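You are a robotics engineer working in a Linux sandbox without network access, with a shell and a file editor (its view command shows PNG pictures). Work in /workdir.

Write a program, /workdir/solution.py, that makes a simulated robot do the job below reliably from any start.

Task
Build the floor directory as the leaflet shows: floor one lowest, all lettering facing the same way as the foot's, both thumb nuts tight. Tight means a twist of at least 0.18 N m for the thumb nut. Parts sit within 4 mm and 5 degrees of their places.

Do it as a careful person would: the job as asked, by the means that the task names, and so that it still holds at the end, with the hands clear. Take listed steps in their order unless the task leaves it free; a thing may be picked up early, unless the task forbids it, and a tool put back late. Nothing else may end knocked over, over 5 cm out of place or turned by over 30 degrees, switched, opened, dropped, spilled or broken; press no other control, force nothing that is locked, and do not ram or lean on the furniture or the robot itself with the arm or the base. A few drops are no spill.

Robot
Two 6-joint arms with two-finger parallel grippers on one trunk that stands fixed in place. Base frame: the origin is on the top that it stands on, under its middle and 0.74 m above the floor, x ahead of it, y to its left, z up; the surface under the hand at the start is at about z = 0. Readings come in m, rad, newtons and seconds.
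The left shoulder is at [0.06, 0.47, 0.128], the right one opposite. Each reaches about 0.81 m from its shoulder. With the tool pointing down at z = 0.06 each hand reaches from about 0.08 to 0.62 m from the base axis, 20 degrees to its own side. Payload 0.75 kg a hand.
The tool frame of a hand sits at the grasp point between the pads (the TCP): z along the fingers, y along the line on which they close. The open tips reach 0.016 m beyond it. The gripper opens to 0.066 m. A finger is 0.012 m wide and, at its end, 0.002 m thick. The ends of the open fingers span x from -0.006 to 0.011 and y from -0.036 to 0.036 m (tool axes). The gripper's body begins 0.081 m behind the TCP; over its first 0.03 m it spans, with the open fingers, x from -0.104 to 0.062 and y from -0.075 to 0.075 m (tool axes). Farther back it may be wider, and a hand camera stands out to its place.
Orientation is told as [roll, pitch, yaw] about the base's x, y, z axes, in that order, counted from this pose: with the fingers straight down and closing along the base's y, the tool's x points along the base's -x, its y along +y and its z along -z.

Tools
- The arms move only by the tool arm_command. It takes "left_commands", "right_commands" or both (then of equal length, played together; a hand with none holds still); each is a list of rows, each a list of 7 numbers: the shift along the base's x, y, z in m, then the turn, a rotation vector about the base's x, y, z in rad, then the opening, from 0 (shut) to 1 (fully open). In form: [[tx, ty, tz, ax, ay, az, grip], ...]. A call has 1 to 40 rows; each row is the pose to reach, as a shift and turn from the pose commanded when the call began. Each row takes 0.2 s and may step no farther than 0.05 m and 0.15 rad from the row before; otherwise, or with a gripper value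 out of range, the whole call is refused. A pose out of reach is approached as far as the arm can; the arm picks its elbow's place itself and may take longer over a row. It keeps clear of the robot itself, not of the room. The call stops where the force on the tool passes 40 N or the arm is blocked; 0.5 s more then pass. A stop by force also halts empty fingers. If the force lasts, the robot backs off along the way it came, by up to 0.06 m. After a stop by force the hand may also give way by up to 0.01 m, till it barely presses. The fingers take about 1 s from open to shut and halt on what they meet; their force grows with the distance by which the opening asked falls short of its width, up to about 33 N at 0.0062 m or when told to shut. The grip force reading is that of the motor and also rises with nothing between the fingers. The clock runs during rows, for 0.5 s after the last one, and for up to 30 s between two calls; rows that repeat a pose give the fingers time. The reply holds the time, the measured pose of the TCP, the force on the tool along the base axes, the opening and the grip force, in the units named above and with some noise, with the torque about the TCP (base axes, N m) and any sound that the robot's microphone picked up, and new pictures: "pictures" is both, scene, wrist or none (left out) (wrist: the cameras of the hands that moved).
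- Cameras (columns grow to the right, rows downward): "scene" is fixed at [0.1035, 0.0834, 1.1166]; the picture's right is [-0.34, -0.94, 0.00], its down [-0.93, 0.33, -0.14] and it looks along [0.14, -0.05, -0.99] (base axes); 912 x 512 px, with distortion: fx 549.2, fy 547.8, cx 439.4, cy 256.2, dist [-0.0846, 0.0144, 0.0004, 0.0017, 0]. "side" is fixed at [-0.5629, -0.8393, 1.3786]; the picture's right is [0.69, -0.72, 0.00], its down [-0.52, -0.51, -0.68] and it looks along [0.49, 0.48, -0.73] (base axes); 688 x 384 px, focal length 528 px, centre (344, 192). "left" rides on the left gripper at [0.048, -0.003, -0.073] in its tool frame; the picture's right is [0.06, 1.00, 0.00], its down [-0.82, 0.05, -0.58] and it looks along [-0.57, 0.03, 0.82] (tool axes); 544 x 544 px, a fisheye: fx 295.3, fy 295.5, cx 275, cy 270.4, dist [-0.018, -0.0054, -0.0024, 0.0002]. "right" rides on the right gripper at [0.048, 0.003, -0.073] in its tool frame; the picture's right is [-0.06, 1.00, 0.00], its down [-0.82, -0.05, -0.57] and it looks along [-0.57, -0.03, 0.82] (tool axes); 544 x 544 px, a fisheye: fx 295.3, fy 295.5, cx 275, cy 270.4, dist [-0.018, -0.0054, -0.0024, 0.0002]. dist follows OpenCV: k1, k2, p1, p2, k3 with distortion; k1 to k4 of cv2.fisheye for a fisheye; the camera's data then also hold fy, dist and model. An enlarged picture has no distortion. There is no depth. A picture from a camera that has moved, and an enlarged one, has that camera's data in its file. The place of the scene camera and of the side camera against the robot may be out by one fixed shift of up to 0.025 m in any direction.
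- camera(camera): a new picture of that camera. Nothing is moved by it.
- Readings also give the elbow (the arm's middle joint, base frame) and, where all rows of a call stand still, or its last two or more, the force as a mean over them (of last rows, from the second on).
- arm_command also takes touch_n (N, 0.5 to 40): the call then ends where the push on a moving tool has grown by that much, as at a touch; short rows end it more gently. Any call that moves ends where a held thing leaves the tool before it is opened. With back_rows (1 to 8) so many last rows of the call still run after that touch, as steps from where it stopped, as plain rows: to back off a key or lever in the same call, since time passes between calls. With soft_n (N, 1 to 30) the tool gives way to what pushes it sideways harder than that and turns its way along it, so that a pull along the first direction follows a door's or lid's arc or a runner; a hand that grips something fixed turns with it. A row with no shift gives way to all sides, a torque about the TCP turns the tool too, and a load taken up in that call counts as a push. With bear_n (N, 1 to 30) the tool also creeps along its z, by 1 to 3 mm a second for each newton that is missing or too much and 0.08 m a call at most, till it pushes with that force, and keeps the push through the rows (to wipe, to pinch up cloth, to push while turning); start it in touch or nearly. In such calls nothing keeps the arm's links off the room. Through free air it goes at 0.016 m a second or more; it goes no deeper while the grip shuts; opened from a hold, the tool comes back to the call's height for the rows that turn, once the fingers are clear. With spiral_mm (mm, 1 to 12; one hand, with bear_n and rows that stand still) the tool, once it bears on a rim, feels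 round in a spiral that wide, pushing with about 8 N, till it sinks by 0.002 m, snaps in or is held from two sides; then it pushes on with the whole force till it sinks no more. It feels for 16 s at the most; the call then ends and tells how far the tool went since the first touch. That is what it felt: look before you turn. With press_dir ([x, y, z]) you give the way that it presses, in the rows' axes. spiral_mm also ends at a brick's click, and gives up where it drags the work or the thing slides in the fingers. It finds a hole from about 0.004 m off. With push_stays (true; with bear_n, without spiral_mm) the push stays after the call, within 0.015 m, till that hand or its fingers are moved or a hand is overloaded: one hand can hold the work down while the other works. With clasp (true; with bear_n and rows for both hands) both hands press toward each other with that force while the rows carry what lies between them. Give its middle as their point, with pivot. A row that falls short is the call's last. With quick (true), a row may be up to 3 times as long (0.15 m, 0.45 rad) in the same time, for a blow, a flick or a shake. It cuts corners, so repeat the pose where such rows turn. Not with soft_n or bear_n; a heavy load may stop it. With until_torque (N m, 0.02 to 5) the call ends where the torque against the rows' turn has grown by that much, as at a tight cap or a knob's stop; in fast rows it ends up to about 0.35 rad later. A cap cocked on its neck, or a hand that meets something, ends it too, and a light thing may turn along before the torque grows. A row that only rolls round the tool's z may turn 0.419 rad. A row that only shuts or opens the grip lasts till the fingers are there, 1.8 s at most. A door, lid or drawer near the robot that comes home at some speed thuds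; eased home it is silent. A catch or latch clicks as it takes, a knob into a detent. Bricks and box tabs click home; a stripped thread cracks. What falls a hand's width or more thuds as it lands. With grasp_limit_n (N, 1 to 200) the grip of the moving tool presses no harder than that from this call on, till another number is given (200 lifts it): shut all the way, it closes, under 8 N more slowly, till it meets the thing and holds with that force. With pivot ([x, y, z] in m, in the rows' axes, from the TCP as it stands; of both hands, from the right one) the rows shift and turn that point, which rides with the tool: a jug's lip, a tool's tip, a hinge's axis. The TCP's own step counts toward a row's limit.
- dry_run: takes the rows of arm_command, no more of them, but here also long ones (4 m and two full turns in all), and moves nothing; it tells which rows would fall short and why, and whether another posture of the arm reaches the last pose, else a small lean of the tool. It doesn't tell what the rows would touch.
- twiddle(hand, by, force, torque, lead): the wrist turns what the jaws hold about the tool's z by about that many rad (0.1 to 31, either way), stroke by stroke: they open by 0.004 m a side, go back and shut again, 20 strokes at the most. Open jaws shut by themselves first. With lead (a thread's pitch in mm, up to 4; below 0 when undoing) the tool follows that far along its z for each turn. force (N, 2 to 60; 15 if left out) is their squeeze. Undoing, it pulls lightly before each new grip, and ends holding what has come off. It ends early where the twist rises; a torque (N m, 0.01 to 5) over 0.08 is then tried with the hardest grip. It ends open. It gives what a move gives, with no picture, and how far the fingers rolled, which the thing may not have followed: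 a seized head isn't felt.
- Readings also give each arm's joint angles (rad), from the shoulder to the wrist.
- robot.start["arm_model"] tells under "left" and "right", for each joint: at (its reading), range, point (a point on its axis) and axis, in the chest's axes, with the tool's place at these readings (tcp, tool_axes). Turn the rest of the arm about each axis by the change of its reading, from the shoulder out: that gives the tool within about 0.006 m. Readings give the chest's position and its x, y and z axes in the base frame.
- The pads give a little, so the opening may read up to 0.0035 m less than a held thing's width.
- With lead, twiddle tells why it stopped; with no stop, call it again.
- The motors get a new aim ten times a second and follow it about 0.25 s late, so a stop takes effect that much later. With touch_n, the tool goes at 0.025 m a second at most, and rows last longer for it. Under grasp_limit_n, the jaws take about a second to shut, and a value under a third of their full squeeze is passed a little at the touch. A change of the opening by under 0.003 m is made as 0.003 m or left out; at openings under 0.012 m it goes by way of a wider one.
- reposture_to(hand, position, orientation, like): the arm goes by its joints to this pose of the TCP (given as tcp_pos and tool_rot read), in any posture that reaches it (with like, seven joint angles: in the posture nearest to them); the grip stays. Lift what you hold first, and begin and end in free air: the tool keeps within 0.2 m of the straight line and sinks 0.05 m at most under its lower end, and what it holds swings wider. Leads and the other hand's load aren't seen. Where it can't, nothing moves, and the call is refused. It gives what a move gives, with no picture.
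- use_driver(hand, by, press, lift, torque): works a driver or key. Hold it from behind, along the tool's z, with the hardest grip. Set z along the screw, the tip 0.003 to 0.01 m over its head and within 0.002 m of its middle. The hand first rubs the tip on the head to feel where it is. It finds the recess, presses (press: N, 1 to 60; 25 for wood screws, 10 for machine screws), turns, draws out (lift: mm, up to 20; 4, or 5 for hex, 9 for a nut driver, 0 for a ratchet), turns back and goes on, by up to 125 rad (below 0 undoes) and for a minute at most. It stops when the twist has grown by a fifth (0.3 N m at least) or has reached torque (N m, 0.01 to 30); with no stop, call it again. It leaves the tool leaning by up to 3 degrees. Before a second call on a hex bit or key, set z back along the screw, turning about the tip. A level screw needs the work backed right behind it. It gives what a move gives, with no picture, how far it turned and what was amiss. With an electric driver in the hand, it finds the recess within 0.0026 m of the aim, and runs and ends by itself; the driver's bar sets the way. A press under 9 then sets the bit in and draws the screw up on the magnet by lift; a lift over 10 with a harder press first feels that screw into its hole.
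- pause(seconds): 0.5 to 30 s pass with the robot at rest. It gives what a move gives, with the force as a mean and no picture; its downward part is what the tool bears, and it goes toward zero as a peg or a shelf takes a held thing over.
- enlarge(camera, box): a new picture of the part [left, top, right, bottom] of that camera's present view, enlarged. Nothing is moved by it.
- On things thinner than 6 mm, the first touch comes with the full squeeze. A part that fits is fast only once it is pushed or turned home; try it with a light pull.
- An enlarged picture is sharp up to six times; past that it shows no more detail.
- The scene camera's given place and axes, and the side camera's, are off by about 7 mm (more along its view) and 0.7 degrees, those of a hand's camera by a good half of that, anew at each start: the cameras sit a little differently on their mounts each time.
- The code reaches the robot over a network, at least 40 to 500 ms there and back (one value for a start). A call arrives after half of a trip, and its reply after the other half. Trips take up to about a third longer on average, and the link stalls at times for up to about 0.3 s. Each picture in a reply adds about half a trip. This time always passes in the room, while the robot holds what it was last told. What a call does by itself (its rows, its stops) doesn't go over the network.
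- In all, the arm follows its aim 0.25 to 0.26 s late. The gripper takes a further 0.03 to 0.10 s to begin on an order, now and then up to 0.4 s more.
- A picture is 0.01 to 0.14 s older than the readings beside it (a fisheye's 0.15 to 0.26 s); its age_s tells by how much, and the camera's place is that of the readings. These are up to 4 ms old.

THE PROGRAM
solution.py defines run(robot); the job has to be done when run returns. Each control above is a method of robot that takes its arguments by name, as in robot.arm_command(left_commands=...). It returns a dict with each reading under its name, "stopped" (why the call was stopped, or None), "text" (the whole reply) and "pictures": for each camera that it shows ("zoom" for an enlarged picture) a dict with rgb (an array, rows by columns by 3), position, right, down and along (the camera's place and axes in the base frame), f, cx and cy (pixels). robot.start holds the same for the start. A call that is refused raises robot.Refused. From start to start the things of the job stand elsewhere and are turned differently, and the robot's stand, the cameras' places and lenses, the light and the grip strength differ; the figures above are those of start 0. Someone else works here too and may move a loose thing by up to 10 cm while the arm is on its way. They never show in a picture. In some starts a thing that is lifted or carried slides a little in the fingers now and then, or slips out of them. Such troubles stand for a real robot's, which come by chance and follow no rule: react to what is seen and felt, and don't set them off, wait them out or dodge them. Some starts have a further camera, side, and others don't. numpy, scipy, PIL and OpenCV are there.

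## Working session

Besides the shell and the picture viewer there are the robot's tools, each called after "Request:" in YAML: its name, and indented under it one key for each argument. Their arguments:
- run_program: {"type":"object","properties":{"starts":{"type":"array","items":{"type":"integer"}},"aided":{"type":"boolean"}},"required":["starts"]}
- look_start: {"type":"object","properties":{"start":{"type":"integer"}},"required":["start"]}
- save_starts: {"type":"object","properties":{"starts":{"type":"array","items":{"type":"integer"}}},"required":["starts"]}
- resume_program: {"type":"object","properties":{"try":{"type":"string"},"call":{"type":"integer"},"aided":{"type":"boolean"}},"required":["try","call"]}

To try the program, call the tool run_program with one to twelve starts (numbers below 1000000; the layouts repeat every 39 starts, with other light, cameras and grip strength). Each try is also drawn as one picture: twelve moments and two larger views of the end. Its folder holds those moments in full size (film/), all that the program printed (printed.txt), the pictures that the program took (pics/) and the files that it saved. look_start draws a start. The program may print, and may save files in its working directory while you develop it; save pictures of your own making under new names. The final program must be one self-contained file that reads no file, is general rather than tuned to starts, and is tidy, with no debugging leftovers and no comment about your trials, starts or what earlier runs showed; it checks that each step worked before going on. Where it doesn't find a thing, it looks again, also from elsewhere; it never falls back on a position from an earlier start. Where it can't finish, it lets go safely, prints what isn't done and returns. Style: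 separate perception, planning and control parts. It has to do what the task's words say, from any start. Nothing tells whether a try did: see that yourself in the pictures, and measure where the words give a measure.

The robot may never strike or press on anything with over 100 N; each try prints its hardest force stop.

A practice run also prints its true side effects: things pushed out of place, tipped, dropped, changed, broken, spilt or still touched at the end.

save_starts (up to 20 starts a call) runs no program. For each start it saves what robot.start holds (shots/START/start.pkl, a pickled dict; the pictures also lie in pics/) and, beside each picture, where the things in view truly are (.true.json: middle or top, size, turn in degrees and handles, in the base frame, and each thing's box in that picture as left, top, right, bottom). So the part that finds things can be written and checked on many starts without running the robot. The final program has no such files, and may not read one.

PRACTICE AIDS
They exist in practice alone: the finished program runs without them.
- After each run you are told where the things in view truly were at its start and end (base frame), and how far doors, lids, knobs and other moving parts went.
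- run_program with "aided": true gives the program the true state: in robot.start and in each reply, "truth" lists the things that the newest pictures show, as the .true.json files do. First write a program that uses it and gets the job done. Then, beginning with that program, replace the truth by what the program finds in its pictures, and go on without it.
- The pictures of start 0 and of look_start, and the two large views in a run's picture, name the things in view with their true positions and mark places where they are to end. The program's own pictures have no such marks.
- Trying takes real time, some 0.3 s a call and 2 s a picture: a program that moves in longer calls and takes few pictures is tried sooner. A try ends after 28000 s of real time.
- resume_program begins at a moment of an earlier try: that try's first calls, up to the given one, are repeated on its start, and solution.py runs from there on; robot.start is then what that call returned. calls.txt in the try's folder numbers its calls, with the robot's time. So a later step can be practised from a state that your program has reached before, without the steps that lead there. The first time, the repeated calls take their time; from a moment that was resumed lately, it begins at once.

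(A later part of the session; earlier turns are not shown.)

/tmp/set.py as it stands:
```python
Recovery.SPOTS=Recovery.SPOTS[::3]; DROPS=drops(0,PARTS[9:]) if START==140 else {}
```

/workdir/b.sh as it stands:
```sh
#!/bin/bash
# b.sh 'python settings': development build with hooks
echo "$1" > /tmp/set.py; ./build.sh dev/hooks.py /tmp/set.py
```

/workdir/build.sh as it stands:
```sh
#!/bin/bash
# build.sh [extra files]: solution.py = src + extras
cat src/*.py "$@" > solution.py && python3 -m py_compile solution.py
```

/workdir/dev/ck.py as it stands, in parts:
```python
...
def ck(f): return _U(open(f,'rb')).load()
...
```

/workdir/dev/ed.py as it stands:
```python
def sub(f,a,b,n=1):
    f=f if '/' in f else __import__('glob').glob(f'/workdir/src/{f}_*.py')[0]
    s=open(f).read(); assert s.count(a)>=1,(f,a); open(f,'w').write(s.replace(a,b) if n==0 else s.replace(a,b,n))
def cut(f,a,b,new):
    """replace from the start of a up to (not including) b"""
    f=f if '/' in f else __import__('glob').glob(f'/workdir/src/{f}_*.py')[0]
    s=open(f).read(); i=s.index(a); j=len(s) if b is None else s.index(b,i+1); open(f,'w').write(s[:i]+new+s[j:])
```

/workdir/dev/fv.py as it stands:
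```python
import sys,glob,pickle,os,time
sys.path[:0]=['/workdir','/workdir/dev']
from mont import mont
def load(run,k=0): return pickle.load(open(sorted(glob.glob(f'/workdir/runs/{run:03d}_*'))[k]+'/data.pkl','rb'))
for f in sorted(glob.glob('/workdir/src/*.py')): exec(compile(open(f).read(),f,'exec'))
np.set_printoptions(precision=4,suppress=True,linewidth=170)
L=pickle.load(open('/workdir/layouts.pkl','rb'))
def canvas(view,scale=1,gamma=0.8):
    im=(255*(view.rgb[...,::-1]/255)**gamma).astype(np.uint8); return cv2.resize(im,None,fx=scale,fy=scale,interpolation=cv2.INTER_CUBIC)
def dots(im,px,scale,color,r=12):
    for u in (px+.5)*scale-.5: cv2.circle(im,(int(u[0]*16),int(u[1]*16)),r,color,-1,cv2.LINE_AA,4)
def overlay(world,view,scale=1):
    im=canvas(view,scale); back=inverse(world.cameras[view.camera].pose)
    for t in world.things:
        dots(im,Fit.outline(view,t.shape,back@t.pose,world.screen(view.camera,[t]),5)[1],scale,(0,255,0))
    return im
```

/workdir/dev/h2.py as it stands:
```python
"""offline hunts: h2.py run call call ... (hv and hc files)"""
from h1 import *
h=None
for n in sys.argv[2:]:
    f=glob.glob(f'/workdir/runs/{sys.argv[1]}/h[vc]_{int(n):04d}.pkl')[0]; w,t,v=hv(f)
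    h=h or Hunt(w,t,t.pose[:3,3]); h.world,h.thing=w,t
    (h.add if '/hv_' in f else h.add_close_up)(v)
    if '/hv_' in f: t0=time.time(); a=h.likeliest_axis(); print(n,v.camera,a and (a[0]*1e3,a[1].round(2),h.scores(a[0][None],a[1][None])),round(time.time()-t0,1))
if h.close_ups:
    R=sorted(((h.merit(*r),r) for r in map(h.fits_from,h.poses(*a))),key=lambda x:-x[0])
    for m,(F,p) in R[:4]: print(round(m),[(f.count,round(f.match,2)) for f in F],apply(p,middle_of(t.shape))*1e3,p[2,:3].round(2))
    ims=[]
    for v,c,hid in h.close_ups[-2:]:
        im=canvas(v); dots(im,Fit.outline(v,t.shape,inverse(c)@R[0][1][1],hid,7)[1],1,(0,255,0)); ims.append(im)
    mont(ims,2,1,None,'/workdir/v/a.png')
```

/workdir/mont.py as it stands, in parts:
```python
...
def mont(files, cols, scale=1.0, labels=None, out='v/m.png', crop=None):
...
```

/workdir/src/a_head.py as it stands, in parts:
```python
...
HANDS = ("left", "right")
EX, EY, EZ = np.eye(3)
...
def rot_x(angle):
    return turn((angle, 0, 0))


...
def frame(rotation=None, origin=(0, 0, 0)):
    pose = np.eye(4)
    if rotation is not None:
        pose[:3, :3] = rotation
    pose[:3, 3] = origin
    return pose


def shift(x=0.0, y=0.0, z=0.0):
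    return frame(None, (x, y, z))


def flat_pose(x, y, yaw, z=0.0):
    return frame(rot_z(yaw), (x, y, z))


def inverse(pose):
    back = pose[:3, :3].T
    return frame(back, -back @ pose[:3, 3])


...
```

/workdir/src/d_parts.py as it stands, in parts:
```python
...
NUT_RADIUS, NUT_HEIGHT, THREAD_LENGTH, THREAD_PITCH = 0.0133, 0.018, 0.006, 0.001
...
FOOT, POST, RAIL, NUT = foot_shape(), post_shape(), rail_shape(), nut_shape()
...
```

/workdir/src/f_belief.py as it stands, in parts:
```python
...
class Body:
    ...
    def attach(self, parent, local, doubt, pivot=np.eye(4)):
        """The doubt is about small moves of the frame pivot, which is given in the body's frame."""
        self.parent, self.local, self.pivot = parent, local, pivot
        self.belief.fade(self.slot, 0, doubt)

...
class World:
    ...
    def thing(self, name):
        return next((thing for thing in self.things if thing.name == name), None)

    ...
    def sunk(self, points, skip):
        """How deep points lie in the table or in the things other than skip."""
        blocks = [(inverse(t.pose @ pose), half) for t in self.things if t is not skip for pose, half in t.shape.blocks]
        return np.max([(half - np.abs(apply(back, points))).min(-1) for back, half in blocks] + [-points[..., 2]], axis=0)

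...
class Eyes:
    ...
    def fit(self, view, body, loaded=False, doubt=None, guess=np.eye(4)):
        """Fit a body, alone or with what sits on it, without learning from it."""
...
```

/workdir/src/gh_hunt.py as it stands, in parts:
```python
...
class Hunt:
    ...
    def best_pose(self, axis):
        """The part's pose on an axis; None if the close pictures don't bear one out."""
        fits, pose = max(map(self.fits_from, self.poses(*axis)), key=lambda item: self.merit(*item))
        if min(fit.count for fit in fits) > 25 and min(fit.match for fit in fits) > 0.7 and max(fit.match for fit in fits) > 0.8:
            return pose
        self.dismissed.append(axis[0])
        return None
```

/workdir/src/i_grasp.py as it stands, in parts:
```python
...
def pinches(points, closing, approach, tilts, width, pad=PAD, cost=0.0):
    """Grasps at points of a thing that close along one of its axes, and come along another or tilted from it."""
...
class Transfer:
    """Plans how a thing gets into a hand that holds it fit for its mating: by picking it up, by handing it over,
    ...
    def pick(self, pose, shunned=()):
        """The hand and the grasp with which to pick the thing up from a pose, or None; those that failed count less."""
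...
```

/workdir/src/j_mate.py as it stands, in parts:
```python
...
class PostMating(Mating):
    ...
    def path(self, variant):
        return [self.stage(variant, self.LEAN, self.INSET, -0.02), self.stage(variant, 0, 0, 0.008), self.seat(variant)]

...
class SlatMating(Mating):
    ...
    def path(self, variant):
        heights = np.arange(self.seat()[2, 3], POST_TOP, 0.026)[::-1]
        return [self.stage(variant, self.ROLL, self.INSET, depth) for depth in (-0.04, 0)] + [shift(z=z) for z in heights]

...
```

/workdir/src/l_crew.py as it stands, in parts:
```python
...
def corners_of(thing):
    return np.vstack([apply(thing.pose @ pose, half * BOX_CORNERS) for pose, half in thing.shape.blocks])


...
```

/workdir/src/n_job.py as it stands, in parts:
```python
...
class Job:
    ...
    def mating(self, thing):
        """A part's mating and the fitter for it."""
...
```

```bash
cd /workdir && grep -v " fit " runs/031_start140/log.txt | grep -v "travel\|CHECKPOINT\| roll \| hold \|clues\|STOP arm_command twist\|slide\|measured\|hover\|worst" | cut -c1-200 | awk '$1<900 || ($1>960 && $1<1030) || $1>1140' | head -120
```

```text
 854 1630.5 RESUMED /workdir/runs/030_start140/ck_0854_1630.5.pkl 1630.5
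 854 1630.5 STEP grey
 854 1630.5 RECOVER []
 855 1632.1  LOSE grey [332.8  28.8 257.5]
 862 1641.3  LOSE rail [ 478.4 -200.9 -500. ]
 864 1647.4   AXIS (array([ 477.9, -198.4,   10. ]), [0.2, -0.98, 0.0], [2.02])
 870 1657.2   AXIS (array([ 476.5, -202.8,   20.6]), [0.17, -0.98, 0.04], [3.44])
 870 1657.2  TRACKED True rail [ 476.9 -200.4   12.5] up [0.0, 0.06, 1.0] yaw -79 [('top rail', [478.0, -199.0, 10.0], [252.0, 26.0, 20.0], 102.0)]
 875 1671.2  IS_THERE False grey foot [ -0.2  -2.5 184.7] [ 0.8  1.6 -2.1] [('floor slat', [330.0, 29.0, 179.0], [208.0, 6.0, 26.0], -90.0), ('floor slat', [329.0, 29.0, 223.0], [208.0, 6.0, 26.0], -9
 875 1671.2  LOSE grey [ 332.8   28.8 -500. ]
 877 1674.6   AXIS (array([412.9,   6.1,   5.1]), [-0.06, -1.0, 0.02], [1.09])
 883 1683.9   AXIS (array([341.2,  32.3, 193.4]), [-0.07, 0.93, 0.36], [1.29])
 883 1683.9  TRACKED False grey [412.9   6.1   5.1] up [0.02, 0.0, 1.0] yaw -93 []
 883 1683.9  LOSE grey [ 332.8   28.8 -500. ]
 885 1691.5   AXIS (array([354.1,  31.4, 160.1]), [0.29, 0.82, -0.5], [1.96])
 891 1701.9   AXIS (array([329.7,  25.7, 223.3]), [-0.12, -0.99, -0.01], [2.69])
 891 1701.9  TRACKED False grey [354.1  31.4 160.1] up [-0.5, 0.0, 0.87] yaw 70 [('floor slat', [330.0, 29.0, 153.0], [208.0, 6.0, 26.0], -90.0), ('floor slat', [330.0, 29.0, 179.0], [208.0, 6.0, 26.0
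 891 1701.9  LOSE grey [ 332.8   28.8 -500. ]
 893 1708.0   AXIS (array([330.8,  25. , 223. ]), [-0.14, -0.99, -0.01], [2.93])
 899 1718.6   AXIS (array([331.4,  29.9, 218.4]), [-0.15, -0.99, -0.02], [3.33])
 899 1718.6   ink grey - - - 12 12 9 - - - 10 9 12
 899 1718.6  TRACKED True grey [329.7  28.6 223.7] up [-0.0, 1.0, -0.01] yaw -95 [('floor slat', [329.0, 29.0, 223.0], [208.0, 6.0, 26.0], -94.0)]
 899 1718.6 RECOVERED
 899 1718.6 CLOSE_ON right grey pad[86.   2.3 13. ] z[-0.34, -0.94, 0.0] x[-0.9, 0.3, 0.0]
 969 1844.2 DROP rail [330.3  29.1 254.9]
 971 1846.8 WITHDRAW
 972 1848.3 TROUBLE the rail is not where it should be ['run', 'work', 'persist', 'fit', 'work', 'withdraw']
 972 1848.3 RECOVER ['rail']
 974 1851.5  LOSE rail [329.3  29.8 266. ]
 983 1868.1  IS_THERE True rail foot [ -0.    0.  219.7] [   0.1    0.4 -179.8] [('top rail', [330.0, 30.0, 230.0], [252.0, 26.0, 20.0], 90.0), ('floor slat', [330.0, 30.0, 205.0], [208.0, 6.0, 26.0],
 983 1868.1 RECOVERED
 983 1868.1 STEP first nut
 983 1868.1 CLOSE_ON left first nut pad[ 1.7 -3.  11. ] z[0.0, 0.0, -1.0] x[0.5, -0.9, 0.0]
 991 1883.0  held pad[ 2.7 -4.7  8.3] z[0.0, -0.01, -1.0] x[0.5, -0.9, 0.0] gap 24.0
 993 1885.1 BROUGHT ('left', (-1, np.float64(0.0)))
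 997 1895.3   CATCHUP foot False
 997 1895.3   CATCHUP first post False
1002 1902.1 DROP first nut [331.6 138.6 257.5]
1004 1905.2 WITHDRAW
1005 1906.4 TROUBLE the first nut is not where it should be ['run', 'work', 'persist', 'fit', 'work', 'withdraw']
1005 1906.4 RECOVER ['first nut']
1006 1908.0  LOSE first nut [331.6 138.5 257.3]
1016 1925.6  IS_THERE True first nut foot [-108.4   -1.   236.9] [ -0.1   0.1 -30. ] [('thumb nut', [330.0, 138.0, 244.0], [27.0, 27.0, 18.0], -132.0)]
1016 1925.6 RECOVERED
1142 2109.2  held pad[ 2.9 -1.7 12.5] z[0.08, -0.04, -1.0] x[0.9, -0.5, 0.1] gap 25.7
1144 2111.3 BROUGHT ('right', (1, np.float64(2.0943951023931953)))
1152 2128.6 DROP second nut [333.8 -77.9 257.1]
1153 2129.8 TEXT heard: thud
1154 2131.2 WITHDRAW
1155 2132.7 TROUBLE the second nut is not where it should be ['run', 'work', 'persist', 'fit', 'work', 'withdraw']
1155 2132.7 RECOVER ['second nut']
1157 2135.9  LOSE second nut [332.7 -78.9 258.8]
1167 2154.9   CATCHUP foot False
1167 2154.9   CATCHUP second nut False
1167 2154.9  IS_THERE False second nut foot [108.4   0.3 235.5] [ -0.  -0. -30.] []
1167 2154.9  LOSE second nut [ 332.7  -78.9 -500. ]
1169 2158.7   AXIS (array([522.4, -31. ,  10.5]), [-0.95, -0.21, 0.21], [2.05])
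1175 2169.0   AXIS (array([523. , -30.9,  10.4]), [-0.72, -0.67, 0.17], [4.16])
1175 2169.0  TRACKED True second nut [521.7 -33.5  14.3] up [0.01, 0.0, -1.0] yaw 0 [('thumb nut', [521.0, -29.0, 9.0], [27.0, 27.0, 18.0], -8.0)]
1175 2169.0 RECOVERED
1175 2169.0  DRAG ('right', [0.3, 0.3, -0.91], array([-56.6, -56.6,   0. ]))
1182 2192.0 TROUBLE the second nut is not where it should be ['persist', 'fit', 'fetch', 'bring', 'drag']
1182 2192.0 RECOVER ['second nut']
1188 2201.1   CATCHUP second nut False
1188 2201.1  LOSE second nut [465.  -88.6  23.2]
1189 2201.1  LOSE second nut [ 465.   -88.6 -500. ]
1191 2206.9   AXIS (array([514.7, -41.7,  16.8]), [-0.26, 0.18, -0.95], [2.06])
1197 2216.7   AXIS (array([515.2, -42.3,  16. ]), [-0.27, 0.16, -0.95], [4.21])
1197 2216.7  TRACKED False second nut [514.7 -41.7  16.8] up [0.0, 0.0, 1.0] yaw 0 [('thumb nut', [512.0, -42.0, 13.0], [27.0, 27.0, 18.0], -39.0)]
1197 2216.7  LOSE second nut [ 465.   -88.6 -500. ]
1199 2225.4   AXIS (array([522. , -42.4,  -2.9]), [0.89, -0.4, -0.24], [3.27])
1205 2234.7   AXIS (array([521.1, -36.3,  -2.2]), [-0.54, -0.82, 0.16], [4.51])
1205 2234.7  TRACKED False second nut [522.  -42.4  -2.9] up [0.0, 0.0, 1.0] yaw 0 [('thumb nut', [512.0, -42.0, 13.0], [27.0, 27.0, 18.0], -39.0)]
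1205 2234.7  LOSE second nut [ 465.   -88.6 -500. ]
1207 2242.3   AXIS (array([507.9, -52.3,  31.7]), [0.05, -0.74, -0.67], [3.28])
1213 2253.6   AXIS (array([508.7, -53.9,  31. ]), [0.05, -0.76, -0.65], [4.24])
1213 2253.6  TRACKED False second nut [507.9 -52.3  31.7] up [0.0, 0.0, 1.0] yaw 0 [('thumb nut', [512.0, -42.0, 13.0], [27.0, 27.0, 18.0], -39.0)]
1213 2253.6  LOSE second nut [ 465.   -88.6 -500. ]
1215 2260.6   AXIS (array([516.8, -22.7,  12. ]), [0.54, -0.34, -0.77], [1.4])
1221 2271.8   AXIS (array([516.9, -22.7,  12.1]), [0.48, -0.26, -0.84], [2.65])
1221 2271.8  TRACKED False second nut [516.8 -22.7  12. ] up [0.0, 0.0, 1.0] yaw 0 [('thumb nut', [512.0, -42.0, 13.0], [27.0, 27.0, 18.0], -39.0)]
1221 2271.8  LOSE second nut [ 465.   -88.6 -500. ]
1223 2279.5   AXIS (array([398.7, 229.3,   5.4]), [-0.4, -0.91, 0.04], [0.88])
1229 2292.4   AXIS (array([397.3, 226.8,   5.5]), [-0.43, -0.9, 0.05], [1.56])
1229 2292.4  TRACKED False second nut [398.7 229.3   5.4] up [0.0, 0.0, 1.0] yaw 0 []
1229 2292.4  LOSE second nut [ 465.   -88.6 -500. ]
1231 2301.9   AXIS (array([390.1,  32.9,  22.3]), [0.07, -0.98, -0.21], [0.52])
1237 2312.8   AXIS (array([522.5, -55.6,   2.9]), [-0.09, 0.9, -0.42], [3.0])
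1237 2312.8  TRACKED False second nut [390.1  32.9  22.3] up [0.0, 0.0, 1.0] yaw 0 []
1237 2312.8  LOSE second nut [ 465.   -88.6 -500. ]
1239 2321.5   AXIS (array([522.6, -55.6,   2.8]), [-0.19, 0.9, -0.39], [3.88])
1245 2335.1   AXIS (array([522.5, -55.7,   3. ]), [-0.09, 0.93, -0.35], [3.45])
1245 2335.1  TRACKED False second nut [522.6 -55.6   2.8] up [0.0, 0.0, 1.0] yaw 0 [('thumb nut', [512.0, -42.0, 13.0], [27.0, 27.0, 18.0], -39.0)]
1245 2335.1  LOSE second nut [ 465.   -88.6 -500. ]
1245 2335.1 Traceback (most recent call last):
  File "solution.py", line 3163, in run
    try: JOB.work()
         ~~~~~~~~^^
  File "solution.py", line 2885, in work
    self.persist(step)
    ~~~~~~~~~~~~^^^^^^
  File "solution.py", line 2893, in persist
    self.recovery.clear_up(self.doubted, self.landings)
    ~~~~~~~~~~~~~~~~~~~~~~^^^^^^^^^^^^^^^^^^^^^^^^^^^^^
  File "solution.py", line 3065, in f
    r=old(s,*a,**k)
  File "solution.py", line 2415, in clear_up
    self.find_fallen(part, landings(part))
    ~~~~~~~~~~~~~~~~^^^^^^^^^^^^^^^^^^^^^^
  File "solution.py", line 2479, in find_fallen
    raise Trouble(f"the {part.name} is nowhere to be seen")
          ~~~~~~~^^^^^^^^^^^^^^^^^^^^^^^^^^^^^^^^^^^^^^^^^^
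  File "solution.py", line 3107, in _tinit
    if 'nowhere' in m and QUIT: raise RuntimeError(m)
                                ^^^^^^^^^^^^^^^^^^^^^
RuntimeError: the second nut is nowhere to be seen

1245 2335.1 END real 1437
```

```bash
cd /workdir && cat mont.py | head -20; ls runs/031_start140/ | grep "^o_1[12]" | tr '\n' ' '; cat src/m_fitter.py | sed -n 200,322p
```

```text
import sys, numpy as np, cv2
def mont(files, cols, scale=1.0, labels=None, out='v/m.png', crop=None):
    ims=[]
    for i,f in enumerate(files):
        im=cv2.imread(f) if isinstance(f,str) else f
        if crop: im=im[crop[1]:crop[3],crop[0]:crop[2]]
        im=cv2.resize(im,None,fx=scale,fy=scale,interpolation=cv2.INTER_AREA if scale<1 else cv2.INTER_CUBIC)
        cv2.putText(im,str(labels[i]) if labels else (f.split('/')[-1] if isinstance(f,str) else str(i)),(4,16),0,0.5,(0,255,255),1)
        ims.append(im)
    H=max(i.shape[0] for i in ims);W=max(i.shape[1] for i in ims)
    rows=(len(ims)+cols-1)//cols
    M=np.zeros((rows*H,cols*W,3),np.uint8)
    for k,im in enumerate(ims):
        r,c=divmod(k,cols); M[r*H:r*H+im.shape[0],c*W:c*W+im.shape[1]]=im
    cv2.imwrite(out,M)
o_1105.jpg o_1106.jpg o_1115.jpg o_1116.jpg o_1125.jpg o_1126.jpg o_1136.jpg o_1138.jpg o_1144.jpg o_1145.jpg o_1150.jpg o_1151.jpg o_1159.jpg o_1163.jpg o_1166.jpg o_1167.jpg o_1175.jpg o_1177.jpg o_1186.jpg o_1188.jpg     def targets(self):
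        return [self.world.thing("rail"), self.mating.post(self.variant)]

    def postures(self):
        return [np.r_[self.arm.limb.joints[:5], roll] for roll in self.ROLLS[::2]]

    def attempt(self):
        tip, mouth = STUD_TIP - POST_LENGTH - RAIL_THICKNESS, self.ENDS
        self.hover(raised(self.seat, tip + 0.006), mouth)
        self.pin_down(mouth, 0.0007)
        self.hover(raised(self.seat, tip + 0.002), mouth, 0.0006, 0.0015)
        return self.press(raised(self.seat, THREAD_LENGTH)) < 0.004

    def release(self):
        self.thing.attach(self.foot, self.mating.entered(self.variant), self.PLAY)
        self.screw_down()

    def screw_down(self):
        """Long strokes with a light grip run the nut down. A firm grip would tip the frame wherever the fingers
        stand askew to the stud, so the strokes that tighten it keep to the rolls at which they close level."""
        axis, idle, resisted, wanted = self.arm.tool.pose[:3, 2], [], False, self.TIGHT
        long, level = self.stroke_ends(1.0), self.stroke_ends(0.09)
        for _ in range(40):
            firm = resisted or self.height() < 0.0002
            first, last = level if firm else long
            self.take_hold(first + (self.arm.limb.joints[5] - first + 0.3) % (np.pi / 4) - 0.3, axis, 200 if firm else self.LIGHT)
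            start, resisted = self.arm.limb.joints[5], False
            brisk = 0 if firm else np.clip(self.height() / THREAD_PITCH * 2 * np.pi - 5, 0, last - start)
            try:
                self.arm.roll(brisk, 0.3, until_torque=0.15)
                self.arm.roll(last - start - brisk, 0.08, until_torque=0.1)
                resisted = self.arm.twist() > 0.2
                idle += [] if resisted else [self.arm.twist()]
            except Stopped:
                resisted = True
            if firm and self.tighten(np.clip(np.median(idle or [0.1]), 0.08, 0.15), wanted, last + 0.2):
                self.crew.tight.add(self.thing)
                return self.crew.let_go(self.hand, 2 * NUT_RADIUS, self.mating.retreat(self.arm.tool.pose))
            wanted = max(wanted - 0.02 * (firm and resisted), 0.22)
            resisted = resisted and (not firm or self.height() < 0.001)
            self.thing.local = raised(self.thing.local, -THREAD_PITCH * (self.arm.limb.joints[5] - start) / (2 * np.pi))
        raise Trouble(f"the {self.thing.name} does not get tight")

    def height(self):
        return self.thing.local[2, 3] - self.world.thing("rail").local[2, 3] - RAIL_THICKNESS

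    def stroke_ends(self, slant):
        """The longest range of the wrist's roll in which the hand touches nothing and closes with little slant."""
        room, q = Room(self.world, self.hand, self.OPEN, self.mating.built()), self.arm.limb.joints
        blocked = [roll for roll in self.ROLLS if room.clearance(np.r_[q[:5], roll]) < 0.002]
        rolls = np.arange(max([roll + 0.25 for roll in blocked if roll < q[5]], default=self.ROLLS[0]),
                          min([roll - 0.25 for roll in blocked if roll > q[5]], default=self.ROLLS[-1]), 0.05)
        level = [abs(tool_at(self.hand, np.r_[q[:5], roll])[2, 1]) < slant for roll in rolls]
        runs = [[roll for roll, _ in run] for fit, run in itertools.groupby(zip(rolls, level), lambda item: item[1]) if fit]
        longest = max(runs, key=len, default=[q[5]])
        return min(longest[0], longest[-1] - 0.8), longest[-1]

    def take_hold(self, roll, axis, force):
        """Open, draw back, roll the wrist back, centre the fingers on the nut and shut them."""
        arm = self.arm
        arm.grip(self.OPEN)
        arm.regain_aim()
        arm.line(backed(arm.tool.pose, np.clip(0.026 - apply(inverse(arm.tool.pose) @ self.thing.pose, 0.0105 * EZ)[2], 0, 0.016)), rest=0)
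        arm.roll(roll - arm.limb.joints[5], 0.4)
        self.foot.loosen(spread((1, 1, 0), (0, 0, 0.3)))
        self.thing.loosen(spread((0.5, 0.5, 0.1), 0.2))
        self.measure()
        rotation = turn(np.cross(arm.tool.pose[:3, 2], axis)) @ arm.tool.pose[:3, :3]
        tool = frame(rotation, apply(self.thing.pose, 0.0105 * EZ) - rotation @ self.GRIP)
        arm.settle(tool, [self.GRIP], 0.0009, 0.0013, tries=6)
        arm.grip(0, force)
        if arm.limb.gap < 0.02:
            raise Lost(self.thing)

    def tighten(self, friction, wanted, last):
        """Small turns until the twist is there. It dips while the fingers slip to the next flats."""
        twists = []
        while self.arm.limb.joints[5] < last and self.arm.limb.gap > 0.02:
            self.arm.roll(0.035, 0.035)
            twists.append(self.arm.twist() - friction)
            if len(twists) > 1 and min(twists[-2:]) > wanted:
                return True
            if len(twists) > 9 and max(twists[-10:]) < 0.09:
                break
        return False


class NutTightener(NutFitter):
    """Screws down a nut that already sits on its stud."""

    def fetch(self):
        options = [(cost, variant, hand, grasp) for hand in HANDS
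                   for (cost, variant), grasp in zip(self.mating.options(hand, GRASPS[NUT]), GRASPS[NUT])]
        _, variant, hand, grasp = min(options, key=lambda option: option[0])
        self.crew.go(hand, self.mating.tools(variant, grasp)[-1], self.OPEN)
        self.crew.arms[hand].line(backed(self.crew.arms[hand].tool.pose, -0.008))
        return hand, variant

    def work(self):
        self.post_watcher()
        self.screw_down()


class PlateFitter(Fitter):
    PLAY, ENDS, TOLERANCE = spread((0.8, 0.8, 0.3), (4, 0.2, 0.3)), along_x((-PLATE_HALF, PLATE_HALF), 0, 0), (0.003, 0.003, 0.004)

    def outlook(self):
        sights = boxes(along_x((-0.07, 0.07), 0, POST_TOP + 0.03), (0.002, 0.006, 0.008))
        return sights, 0.2, looking(self.foot.pose[:3, 1] - 0.7 * EZ)

    def targets(self):
        return [self.world.thing("rail")]

    def attempt(self):
        stage, ends = functools.partial(self.mating.stage, self.variant), self.ENDS
        self.hover(stage(1, 0.0035, -0.005), ends, 0.0015)
        self.pin_down(ends, 0.0013)
        self.press(stage(1, 0.0035, 0.004))
        self.press(stage(1, -0.002, 0.005))
        self.slide(stage(0.5, -0.002, 0.006), stage(0, -0.001, 0.009))
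        return self.press(raised(self.seat, -0.001)) < 0.005
```

```bash
cd /workdir/dev && python3 h2.py 031_start140 1189 1191 1193 1194 1196 1197 | tail -8; cp ../v/a.png ../v/b.png; python3 h2.py 031_start140 1163 1169 1171 1172 1174 1175 | tail -5; cd ..; python3 -c "
from mont import *
mont(['v/b.png','v/a.png'],1,1,None,'v/m.png')"; grep -n "NUT" src/d_parts.py src/i_grasp.py src/j_mate.py src/h_room.py| cut -c1-220
```

```text
1189 scene (array([516.08  , -41.8883,  11.5877]), array([ 0.83, -0.46, -0.3 ]), array([1.0082])) 1.9
1191 right (array([514.7774, -41.8925,  17.0328]), array([ 0.26, -0.19,  0.95]), array([2.0571])) 2.0
1193 right (array([515.0064, -41.9089,  16.4026]), array([ 0.27, -0.17,  0.95]), array([3.1324])) 2.1
1196 right (array([515.323 , -42.1906,  15.8117]), array([-0.26,  0.16, -0.95]), array([4.2118])) 2.2
67 [(171, 0.8), (165, 0.79)] [512.6564 -45.6737  18.8848] [-1.   -0.02  0.  ]
61 [(175, 0.77), (165, 0.78)] [512.64   -45.7736  18.9627] [-1.   -0.01 -0.  ]
-11 [(175, 0.22), (162, 0.77)] [514.5214 -46.2135  23.7636] [-0.99  0.09  0.06]
-23 [(174, 0.74), (155, 0.59)] [516.0705 -42.7869  19.6767] [-0.94  0.33  0.1 ]
src/d_parts.py:13:NUT_RADIUS, NUT_HEIGHT, THREAD_LENGTH, THREAD_PITCH = 0.0133, 0.018, 0.006, 0.001
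src/d_parts.py:53:    shape = Shape().rod(NUT_RADIUS, 0.006, NUT_HEIGHT).rod(0.0073, 0, 0.006)
src/d_parts.py:54:    shape.ring(0, 0, NUT_HEIGHT, NUT_RADIUS).ring(0, 0, 0.006, NUT_RADIUS)
src/d_parts.py:55:    shape.block(-0.0125, 0.0125, -0.0125, 0.0125, 0, NUT_HEIGHT)
src/d_parts.py:56:    return shape.ring(0, 0, 0, 0.0073).ring(0, 0, NUT_HEIGHT, 0.0031)
src/d_parts.py:103:FOOT, POST, RAIL, NUT = foot_shape(), post_shape(), rail_shape(), nut_shape()
src/d_parts.py:105:BOARDS, LOOSE_PARTS = (SLAT, PLATE), (SLAT, PLATE, POST, RAIL, NUT)
src/i_grasp.py:49:        grasps += pinches([0.011 * EZ], closing, -EZ, (-15, -10, -5, 0, 5, 10, 15), 2 * NUT_RADIUS, pad)
src/i_grasp.py:50:        grasps += pinches([0.011 * EZ], closing, -EZ, (-45, -30, 30, 45), 2 * NUT_RADIUS)
src/i_grasp.py:51:        grasps += pinches([0.011 * EZ], closing, EZ, (0,), 2 * NUT_RADIUS, pad, cost=2)
src/i_grasp.py:56:          POST: post_grasps(), RAIL: rail_grasps(), NUT: nut_grasps()}
src/i_grasp.py:134:        if thing.shape is NUT:
src/i_grasp.py:178:        if self.thing.shape is NUT:Traceback (most recent call last):
  File "/workdir/dev/h2.py", line 5, in <module>
    f=glob.glob(f'/workdir/runs/{sys.argv[1]}/h[vc]_{int(n):04d}.pkl')[0]; w,t,v=hv(f)
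      ~~~~~~~~~~~~~~~~~~~~~~~~~~~~~~~~~~~~~~~~~~~~~~~~~~~~~~~~~~~~~~~~^^^
IndexError: list index out of range
```

View /workdir/v/m.png

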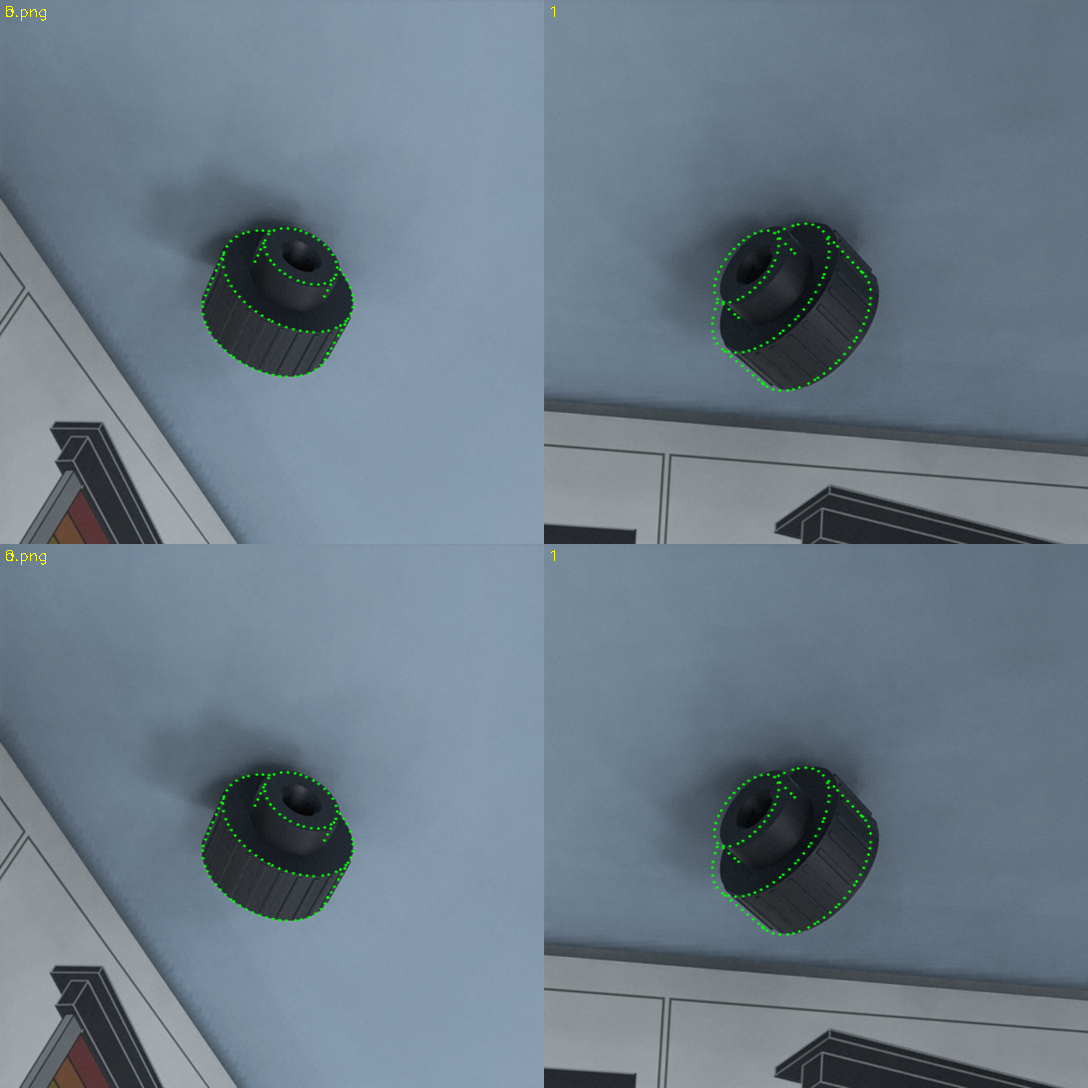

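```bash
cd /workdir && sed -n 1,150p src/i_grasp.py; cat dev/ck.py
```

```text
# ======================================================================================================
# Planning: grasps and changes of grasp
# ======================================================================================================

PAD = np.array([0.0035, 0.0, 0.012])
Grasp = collections.namedtuple("Grasp", "pose width cost")


def pinches(points, closing, approach, tilts, width, pad=PAD, cost=0.0):
    """Grasps at points of a thing that close along one of its axes, and come along another or tilted from it."""
    grasps = []
    for point, side, tilt in itertools.product(points, (1, -1), tilts):
        y, z = side * closing, turn(tilt * DEG * side * closing) @ approach
        rotation = np.c_[np.cross(y, z), y, z]
        grasps.append(Grasp(frame(rotation, point - rotation @ pad), width, cost + (tilt / 45) ** 2))
    return grasps


def board_grasps(half, height):
    places, tilts = np.array([-1, -0.6, -0.2, -0.1, 0, 0.1, 0.2, 0.6, 1]) * (half - 0.018), (-42, -30, -20, -12, 0, 12, 20, 30, 42)
    grasps = pinches(along_x(places, 0, height - 0.012), EY, -EZ, tilts, THICKNESS)
    for side in (-1, 1):
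        grasps += pinches(along_x(places[::4], -side * 0.0023, height / 2), EZ, side * EY, (-20, 0, 20), height, cost=2)
    return grasps + pinches(along_x(places[::4], 0, 0.012), EY, EZ, (-30, 0, 30), THICKNESS, cost=2)


def post_grasps():
    grasps, tilts = [], (-80, -60, -45, -30, -15, 0, 15, 30, 45, 60, 80)
    for closing, across, cost in ((EY, EX, 0), (EX, EY, 0.5)):
        grasps += pinches([(POST_LENGTH - 0.015) * EZ], closing, -EZ, tilts, 2 * POST_HALF, cost=cost)
        for side in (-1, 1):
            grasps += pinches([0.06 * EZ, 0.11 * EZ], closing, side * across, (-25, 0, 25), 2 * POST_HALF, cost=2)
    return grasps


def rail_grasps():
    places = np.array([-0.09, -0.06, -0.03, 0, 0.03, 0.06, 0.09])
    grasps = pinches(along_x(places, 0, 0.007), EY, -EZ, (-35, -20, 0, 20, 35), 0.026)
    grasps += pinches(along_x(places[::3], 0, 0.003), EY, EZ, (-25, 0, 25), 0.026, cost=2)
    for side in (-1, 1):
        grasps += pinches(along_x(places[1::2], 0, 0.01), EZ, side * EY, (-25, 0, 25), RAIL_HEIGHT, cost=2)
    return grasps


def nut_grasps():
    grasps, pad = [], np.array([0, 0, 0.012])
    for bearing in np.arange(0, np.pi, np.pi / 6):
        closing = rot_z(bearing) @ EY
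        grasps += pinches([0.011 * EZ], closing, -EZ, (-15, -10, -5, 0, 5, 10, 15), 2 * NUT_RADIUS, pad)
        grasps += pinches([0.011 * EZ], closing, -EZ, (-45, -30, 30, 45), 2 * NUT_RADIUS)
        grasps += pinches([0.011 * EZ], closing, EZ, (0,), 2 * NUT_RADIUS, pad, cost=2)
    return grasps


GRASPS = {SLAT: board_grasps(SLAT_HALF, SLAT_HEIGHT), PLATE: board_grasps(PLATE_HALF, PLATE_HEIGHT),
          POST: post_grasps(), RAIL: rail_grasps(), NUT: nut_grasps()}


def open_gap(width):
    """The opening with which the fingers go round a thing of this width."""
    return min(width + (0.012 if width < 0.01 else 0.018), OPENING)


def backed(tool, distance):
    return tool @ shift(z=-distance)


def crowding(grasps, others):
    """For each pair of grasps on one thing, the hardship of two hands holding it so; infinite where they clash."""
    these, those = (np.array([moved_balls(g.pose, hand_balls(open_gap(g.width))) for g in group]) for group in (grasps, others))
    gaps = np.array([(np.linalg.norm(those[:, :, None, :3] - balls[:, :3], axis=-1) - those[..., 3:] - balls[:, 3]).min((1, 2))
                     for balls in these])
    return np.where(gaps > 0.003, 2 + (0.06 / np.maximum(gaps, 0.003)) ** 1.5, np.inf)


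@functools.lru_cache(maxsize=None)
def crowding_table(shape):
    return crowding(GRASPS[shape], GRASPS[shape])


def droop(shape, grasp):
    """The hardship of carrying a thing by a point far from its middle."""
    return (norm((apply(grasp.pose, PAD) - middle_of(shape))[:2]) / 0.1) ** 2


HOVER, LIFT = 0.06, 0.045


def picking_room(world, thing, hand, width):
    near = world.riders(thing.parent if thing.parent in world.things else thing)
    return Room(world, hand, open_gap(width), touching=near, alone=True)


def picking_cost(room, pose, grasp):
    tool = pose @ grasp.pose
    if tool[2, 2] > -0.15 or apply(tool, TIP)[2] < 0.0005:
        return np.inf
    return room.cost([tool, backed(tool, HOVER), raised(tool, LIFT)], 0.003)


def free_places(world, shape, rest):
    """For each spot on the table, the poses in which a shape could rest there clear of the other things."""
    balls = moved_balls(rest, bulk_balls(shape))
    for spot in itertools.product(np.arange(0.12, 0.53, 0.04), np.arange(-0.44, 0.45, 0.04)):
        poses = [flat_pose(*spot, yaw) for yaw in np.arange(0, 2 * np.pi, np.pi / 4)]
        points = np.array([apply(pose, balls[:, :3]) for pose in poses])
        gaps = np.min([footprint_gap(thing, points) - balls[:, 3] for thing in world.standing()], axis=(0, 2))
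        yield [pose @ rest for pose, gap, inside in zip(poses, gaps, points[..., 0].min(1) > 0.08) if gap > 0.028 and inside]


def resting_place(world, hand, held):
    """The pose in which a hand can most easily set its load down on the table; None if there is none."""
    thing = world.load(hand)
    room = picking_room(world, thing, hand, held.width)
    block, half = thing.shape.blocks[0]
    faces = [rot_x(k * np.pi / 2) for k in range(4)] + [rot_y(k * np.pi / 2) for k in (-1, 1)]
    rests = [frame(face, np.abs(face[2]) @ half * EZ) @ inverse(block) for face in faces if (face @ held.pose[:3, 2])[2] < -0.5]
    poses = [pose for rest in rests for poses in free_places(world, thing.shape, rest) for pose in poses]
    costs = [picking_cost(room, pose, held) for pose in poses]
    return poses[int(np.argmin(costs))] if min(costs, default=np.inf) < np.inf else None


class Transfer:
    """Plans how a thing gets into a hand that holds it fit for its mating: by picking it up, by handing it over,
    and by setting it down for a fresh grasp. The worth of a grasp is the hardship that is left from it on."""

    RELAY = 12.0

    def __init__(self, world, thing, mating):
        self.world, self.thing, self.mating, self.grasps = world, thing, mating, GRASPS[thing.shape]
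        own = np.array([grasp.cost + droop(thing.shape, grasp) for grasp in self.grasps])
        self.final = {hand: own + [cost for cost, _ in mating.options(hand, self.grasps)] for hand in HANDS}
        self.worth = dict(self.final)
        if thing.shape is NUT:
            upright = np.array([grasp.pose[2, 2] < -0.6 for grasp in self.grasps])
            relayed = np.where(upright, own + self.RELAY + min(costs.min() for costs in self.final.values()), np.inf)
            self.worth = {hand: np.minimum(self.worth[hand], relayed) for hand in HANDS}
        for _ in range(4):
            self.worth = {hand: np.minimum(self.worth[hand], own + (crowding_table(thing.shape) + self.worth[other_hand(hand)]).min(1))
                          for hand in HANDS}

    def pick(self, pose, shunned=()):
        """The hand and the grasp with which to pick the thing up from a pose, or None; those that failed count less."""
        best, best_cost, rooms = None, np.inf, functools.lru_cache(None)(functools.partial(picking_room, self.world, self.thing))
        for worth, hand, number in sorted((w, hand, n) for hand in HANDS for n, w in enumerate(self.worth[hand])):
            if worth >= best_cost:
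                break
            grasp = self.grasps[number]
            cost = worth + picking_cost(rooms(hand, grasp.width), pose, grasp)
            cost += 3 * sum(hand == h and grasp is g for h, g in shunned)
"""load checkpoints and saved pictures offline"""
from fv import *
import json
class _R:
    Refused=Exception
class _U(pickle.Unpickler):
    def persistent_load(s,n): return _R() if n=='ROB' else globals()[n]
def ck(f): return _U(open(f,'rb')).load()
def pic(world,f,camera):
    p=json.load(open(f[:-4]+'.json')); p['rgb']=cv2.imread(f)[...,::-1].copy(); v=View(p); v.camera=camera
    if camera in HANDS: world.note_tool(camera,v.given@inverse(camera_mount(camera)),joints_for(camera,v.given@inverse(camera_mount(camera))))
    return v
```

```bash
cd /workdir/dev && cat > n1.py <<'E'
"""pickability of a fallen part over the table: n1.py ck name"""
from ck import *
J=ck(glob.glob('/workdir/runs/'+sys.argv[1])[0]); w=J.world; t=w.thing(sys.argv[2]); m=J.mating(t)[0] if t.parent is not w.thing('foot') else None
t.attach(None,shift(.3,.3,-.5),np.zeros(6)); m=J.mating(t)[0]
t0=time.time(); T=Transfer(w,t,m); print('transfer',time.time()-t0,{h:(np.isfinite(T.worth[h]).sum(),len(T.worth[h])) for h in HANDS})
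block,half=t.shape.blocks[0]; rng=np.random.default_rng(0)
faces={'up':np.eye(3),'down':rot_x(np.pi),'side':rot_x(np.pi/2)}
rows={k:[] for k in faces}
for x in np.arange(.58,.05,-.06):
    for k,face in faces.items():
        s=''
        for y in np.arange(.48,-.49,-.08):
            pose=flat_pose(x,y,rng.uniform(0,6.3))@frame(face,np.abs(face[2])@half*EZ)@inverse(block)
            t.attach(None,pose,np.zeros(6))
            if w.sunk(corners_of(t)+.001*EZ,t).max()>0: s+='#'; continue
            r=T.pick(pose); s+=r[0][0] if r else '.'
        rows[k].append(s)
print(list(faces)); [print('   '.join(r)) for r in zip(*rows.values())]; print(time.time()-t0)
E
python3 n1.py '031_start140/ck_1155*' 'second nut'
```

```text
transfer 1.966538429260254 {'left': (np.int64(144), 144), 'right': (np.int64(144), 144)}
['up', 'down', 'side']
lll######rrrr   lll######rrrr   lll######.rrr
llllllrrrrrrr   lllll...rrrrr   l.ll.lrlr.rrr
llllllrrrrrrr   ll.ll..rrrrrr   .l....lr.rrrr
ll.##l.rrrrrr   l..#l...rrrrr   ll..#l.r.rrrr
l#######rrrrr   l#######rrrrr   l#######r.rrr
###l####rrrrr   ###l####rrrrr   l##l####..rr.
l##llrrrrrrrr   .##lllllrrrr.   .##...l.l...r
..#llrrrr##..   ..llllllr##..   ...lll.l###..
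..lllrrrr#r..   ...lll.lr#...   ..llll.......
10.711521863937378
```

```bash
cd /workdir && python3 - <<'E'
import sys; sys.path.insert(0,'dev')
from ed import *
sub('i','''        grasps += pinches([0.011 * EZ], closing, EZ, (0,), 2 * NUT_RADIUS, pad, cost=2)
''','''        grasps += pinches([0.012 * EZ], closing, -EZ, (-90, -68, 68, 90), 2 * NUT_RADIUS, cost=1)
        grasps += pinches([0.0105 * EZ], closing, EZ, (-65, -40, -20, 0, 20, 40, 65), 2 * NUT_RADIUS, cost=2)
''')
sub('gh','''        if min(fit.count for fit in fits) > 25 and min(fit.match for fit in fits) > 0.7 and max(fit.match for fit in fits) > 0.8:
''','''        matches = np.sort([fit.match for fit in fits]) + 0.1 * (self.shape is NUT)
        if min(fit.count for fit in fits) > 25 and (matches > (0.7, 0.8)).all():
''')
E
./build.sh; cd dev; python3 n1.py '031_start140/ck_1155*' 'second nut'; python3 n1.py '031_start140/ck_0854*' 'rail'; python3 n1.py '031_start140/ck_1155*' 'plate'
```

```text
transfer 3.243292808532715 {'left': (np.int64(264), 264), 'right': (np.int64(264), 264)}
['up', 'down', 'side']
lll######rrrr   lll######rrrr   lll######rrrr
llllllrrrrrrr   lllllllrrrrrr   llllllrlrrrrr
llllllrrrrrrr   ll.llllrrrrrr   lllllllrrrrrr
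ll.##l.rrrrrr   l..#ll.rrrrrr   ll.l#lrrrrrrr
l#######rrrrr   l#######rrrrr   l#######rrrrr
###l####rrrrr   ###l####lrrrr   l##l####lrrrr
l##llrrrrrrrr   l##llllllrrrr   l##llllllr.rr
..#llrrrr##..   ..lllllll##..   ..llllll###..
..lllrrrr#r..   ..lllllll#r..   ..llllllr.r..
13.034592390060425
transfer 0.6600868701934814 {'left': (np.int64(124), 124), 'right': (np.int64(124), 124)}
['up', 'down', 'side']
llllllr.rrrrr   lllll#.rrrrrr   lll..lr.rrrrr
ll#l#l.rrrrrr   lllll#rrr#rrr   lll#l..rrrrrr
l#l##l#rrrrrr   l###l####rrrr   l#######rrrrr
#l##l####rrrr   ##ll###rrrrrr   #.#l###r#rrrr
l##lllrr#rrrr   ll###l#rrrrrr   ##.#llrr#rrrr
l.#l######rrr   l#l#ll#rr##rr   ##.##r##rr#rr
l.######rr#rr   #ll###l#rrrrr   ##l#####rrr#r
l.#l#####rr..   #l##l##rrrrrr   ####l#r##r.#r
.###lllrrrr..   .lllrrrrrrrr.   ..#lllrrrrr..
2.597935199737549
transfer 1.7160875797271729 {'left': (np.int64(216), 216), 'right': (np.int64(216), 216)}
['up', 'down', 'side']
llll#lr#rrrrr   lllll#.rrrrrr   lll#...#r#rrr
llll##.r#rrrr   llllllr#rrrrr   ll##l#.rrrrrr
llllll.rrrrrr   llllll.rrrrrr   l####l.#rrrrr
ll#ll##rrrrrr   l#lll#r.rrrrr   ###l#####rrrr
l##lllrl#rrrr   #l#####rrrrrr   #######.#rrrr
l##lr####rrrr   l##ll##rrr#rr   ####l###rr#rr
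l##l##l#l##rr   ##lll#l#r#rrr   ########r#rrr
.##lllrl#rr..   .l#llllrrrrr.   .##lllrr#r#.r
..llllrrr#r..   ..lllrrrrrr..   ..lllllr##r..
4.912504434585571
```

```bash
cd /workdir && ./b.sh 'Recovery.SPOTS=Recovery.SPOTS[::3]; DROPS={"plate":[12]} if START==140 else {}'
```

```text
(no output)
```

Request:
resume_program:
  try: "runs/031_start140"
  call: 1182
  aided: true

```text
start 140: the program ran to its end; ended at 2663 s after 282 calls; force stops 0; side effects: none; picture: runs/032_start140/film.png
truly, at the start (base frame, m): grooved post middle [0.143, -0.218, 0.123], turned -153.0 degrees; grooved post middle [0.175, -0.28, 0.123], turned -63.0 degrees; top rail middle [0.478, -0.199, 0.01], turned 102.0 degrees; floor slat middle [0.327, 0.337, 0.019], turned -120.0 degrees; floor slat middle [0.249, 0.382, 0.019], turned -120.0 degrees; floor slat middle [0.379, 0.307, 0.019], turned -120.0 degrees; floor slat middle [0.275, 0.367, 0.019], turned -120.0 degrees; floor slat middle [0.223, 0.397, 0.019], turned -120.0 degrees; floor slat middle [0.353, 0.322, 0.019], turned -120.0 degrees; floor slat middle [0.301, 0.352, 0.019], turned -120.0 degrees; welcome plate middle [0.405, 0.292, 0.029], turned -120.0 degrees; thumb nut middle [0.424, -0.036, 0.009], turned 149.0 degrees; thumb nut middle [0.164, -0.092, 0.009], turned 123.0 degrees; slat holder middle [0.314, 0.345, 0.007], turned -120.0 degrees; post holder middle [0.159, -0.249, 0.015], turned -63.0 degrees
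truly, at the end (base frame, m): grooved post middle [0.33, 0.139, 0.125], turned -90.0 degrees; grooved post middle [0.33, -0.079, 0.125], turned 89.0 degrees; top rail middle [0.33, 0.03, 0.23], turned 91.0 degrees; floor slat middle [0.33, 0.03, 0.049], turned -90.0 degrees; floor slat middle [0.33, 0.03, 0.075], turned -90.0 degrees; floor slat middle [0.33, 0.03, 0.101], turned -90.0 degrees; floor slat middle [0.33, 0.031, 0.127], turned -90.0 degrees; floor slat middle [0.33, 0.03, 0.153], turned -90.0 degrees; floor slat middle [0.33, 0.03, 0.179], turned -90.0 degrees; floor slat middle [0.33, 0.03, 0.205], turned -90.0 degrees; welcome plate middle [0.33, 0.03, 0.252], turned -89.0 degrees; thumb nut middle [0.33, -0.079, 0.239], turned -135.0 degrees; thumb nut middle [0.33, 0.139, 0.238], turned -158.0 degrees; slat holder middle [0.313, 0.345, 0.007], turned -120.0 degrees
; recover  1182 + DROP plate ; recover dropped 1389 + done ['last look'] 1464 2662
```

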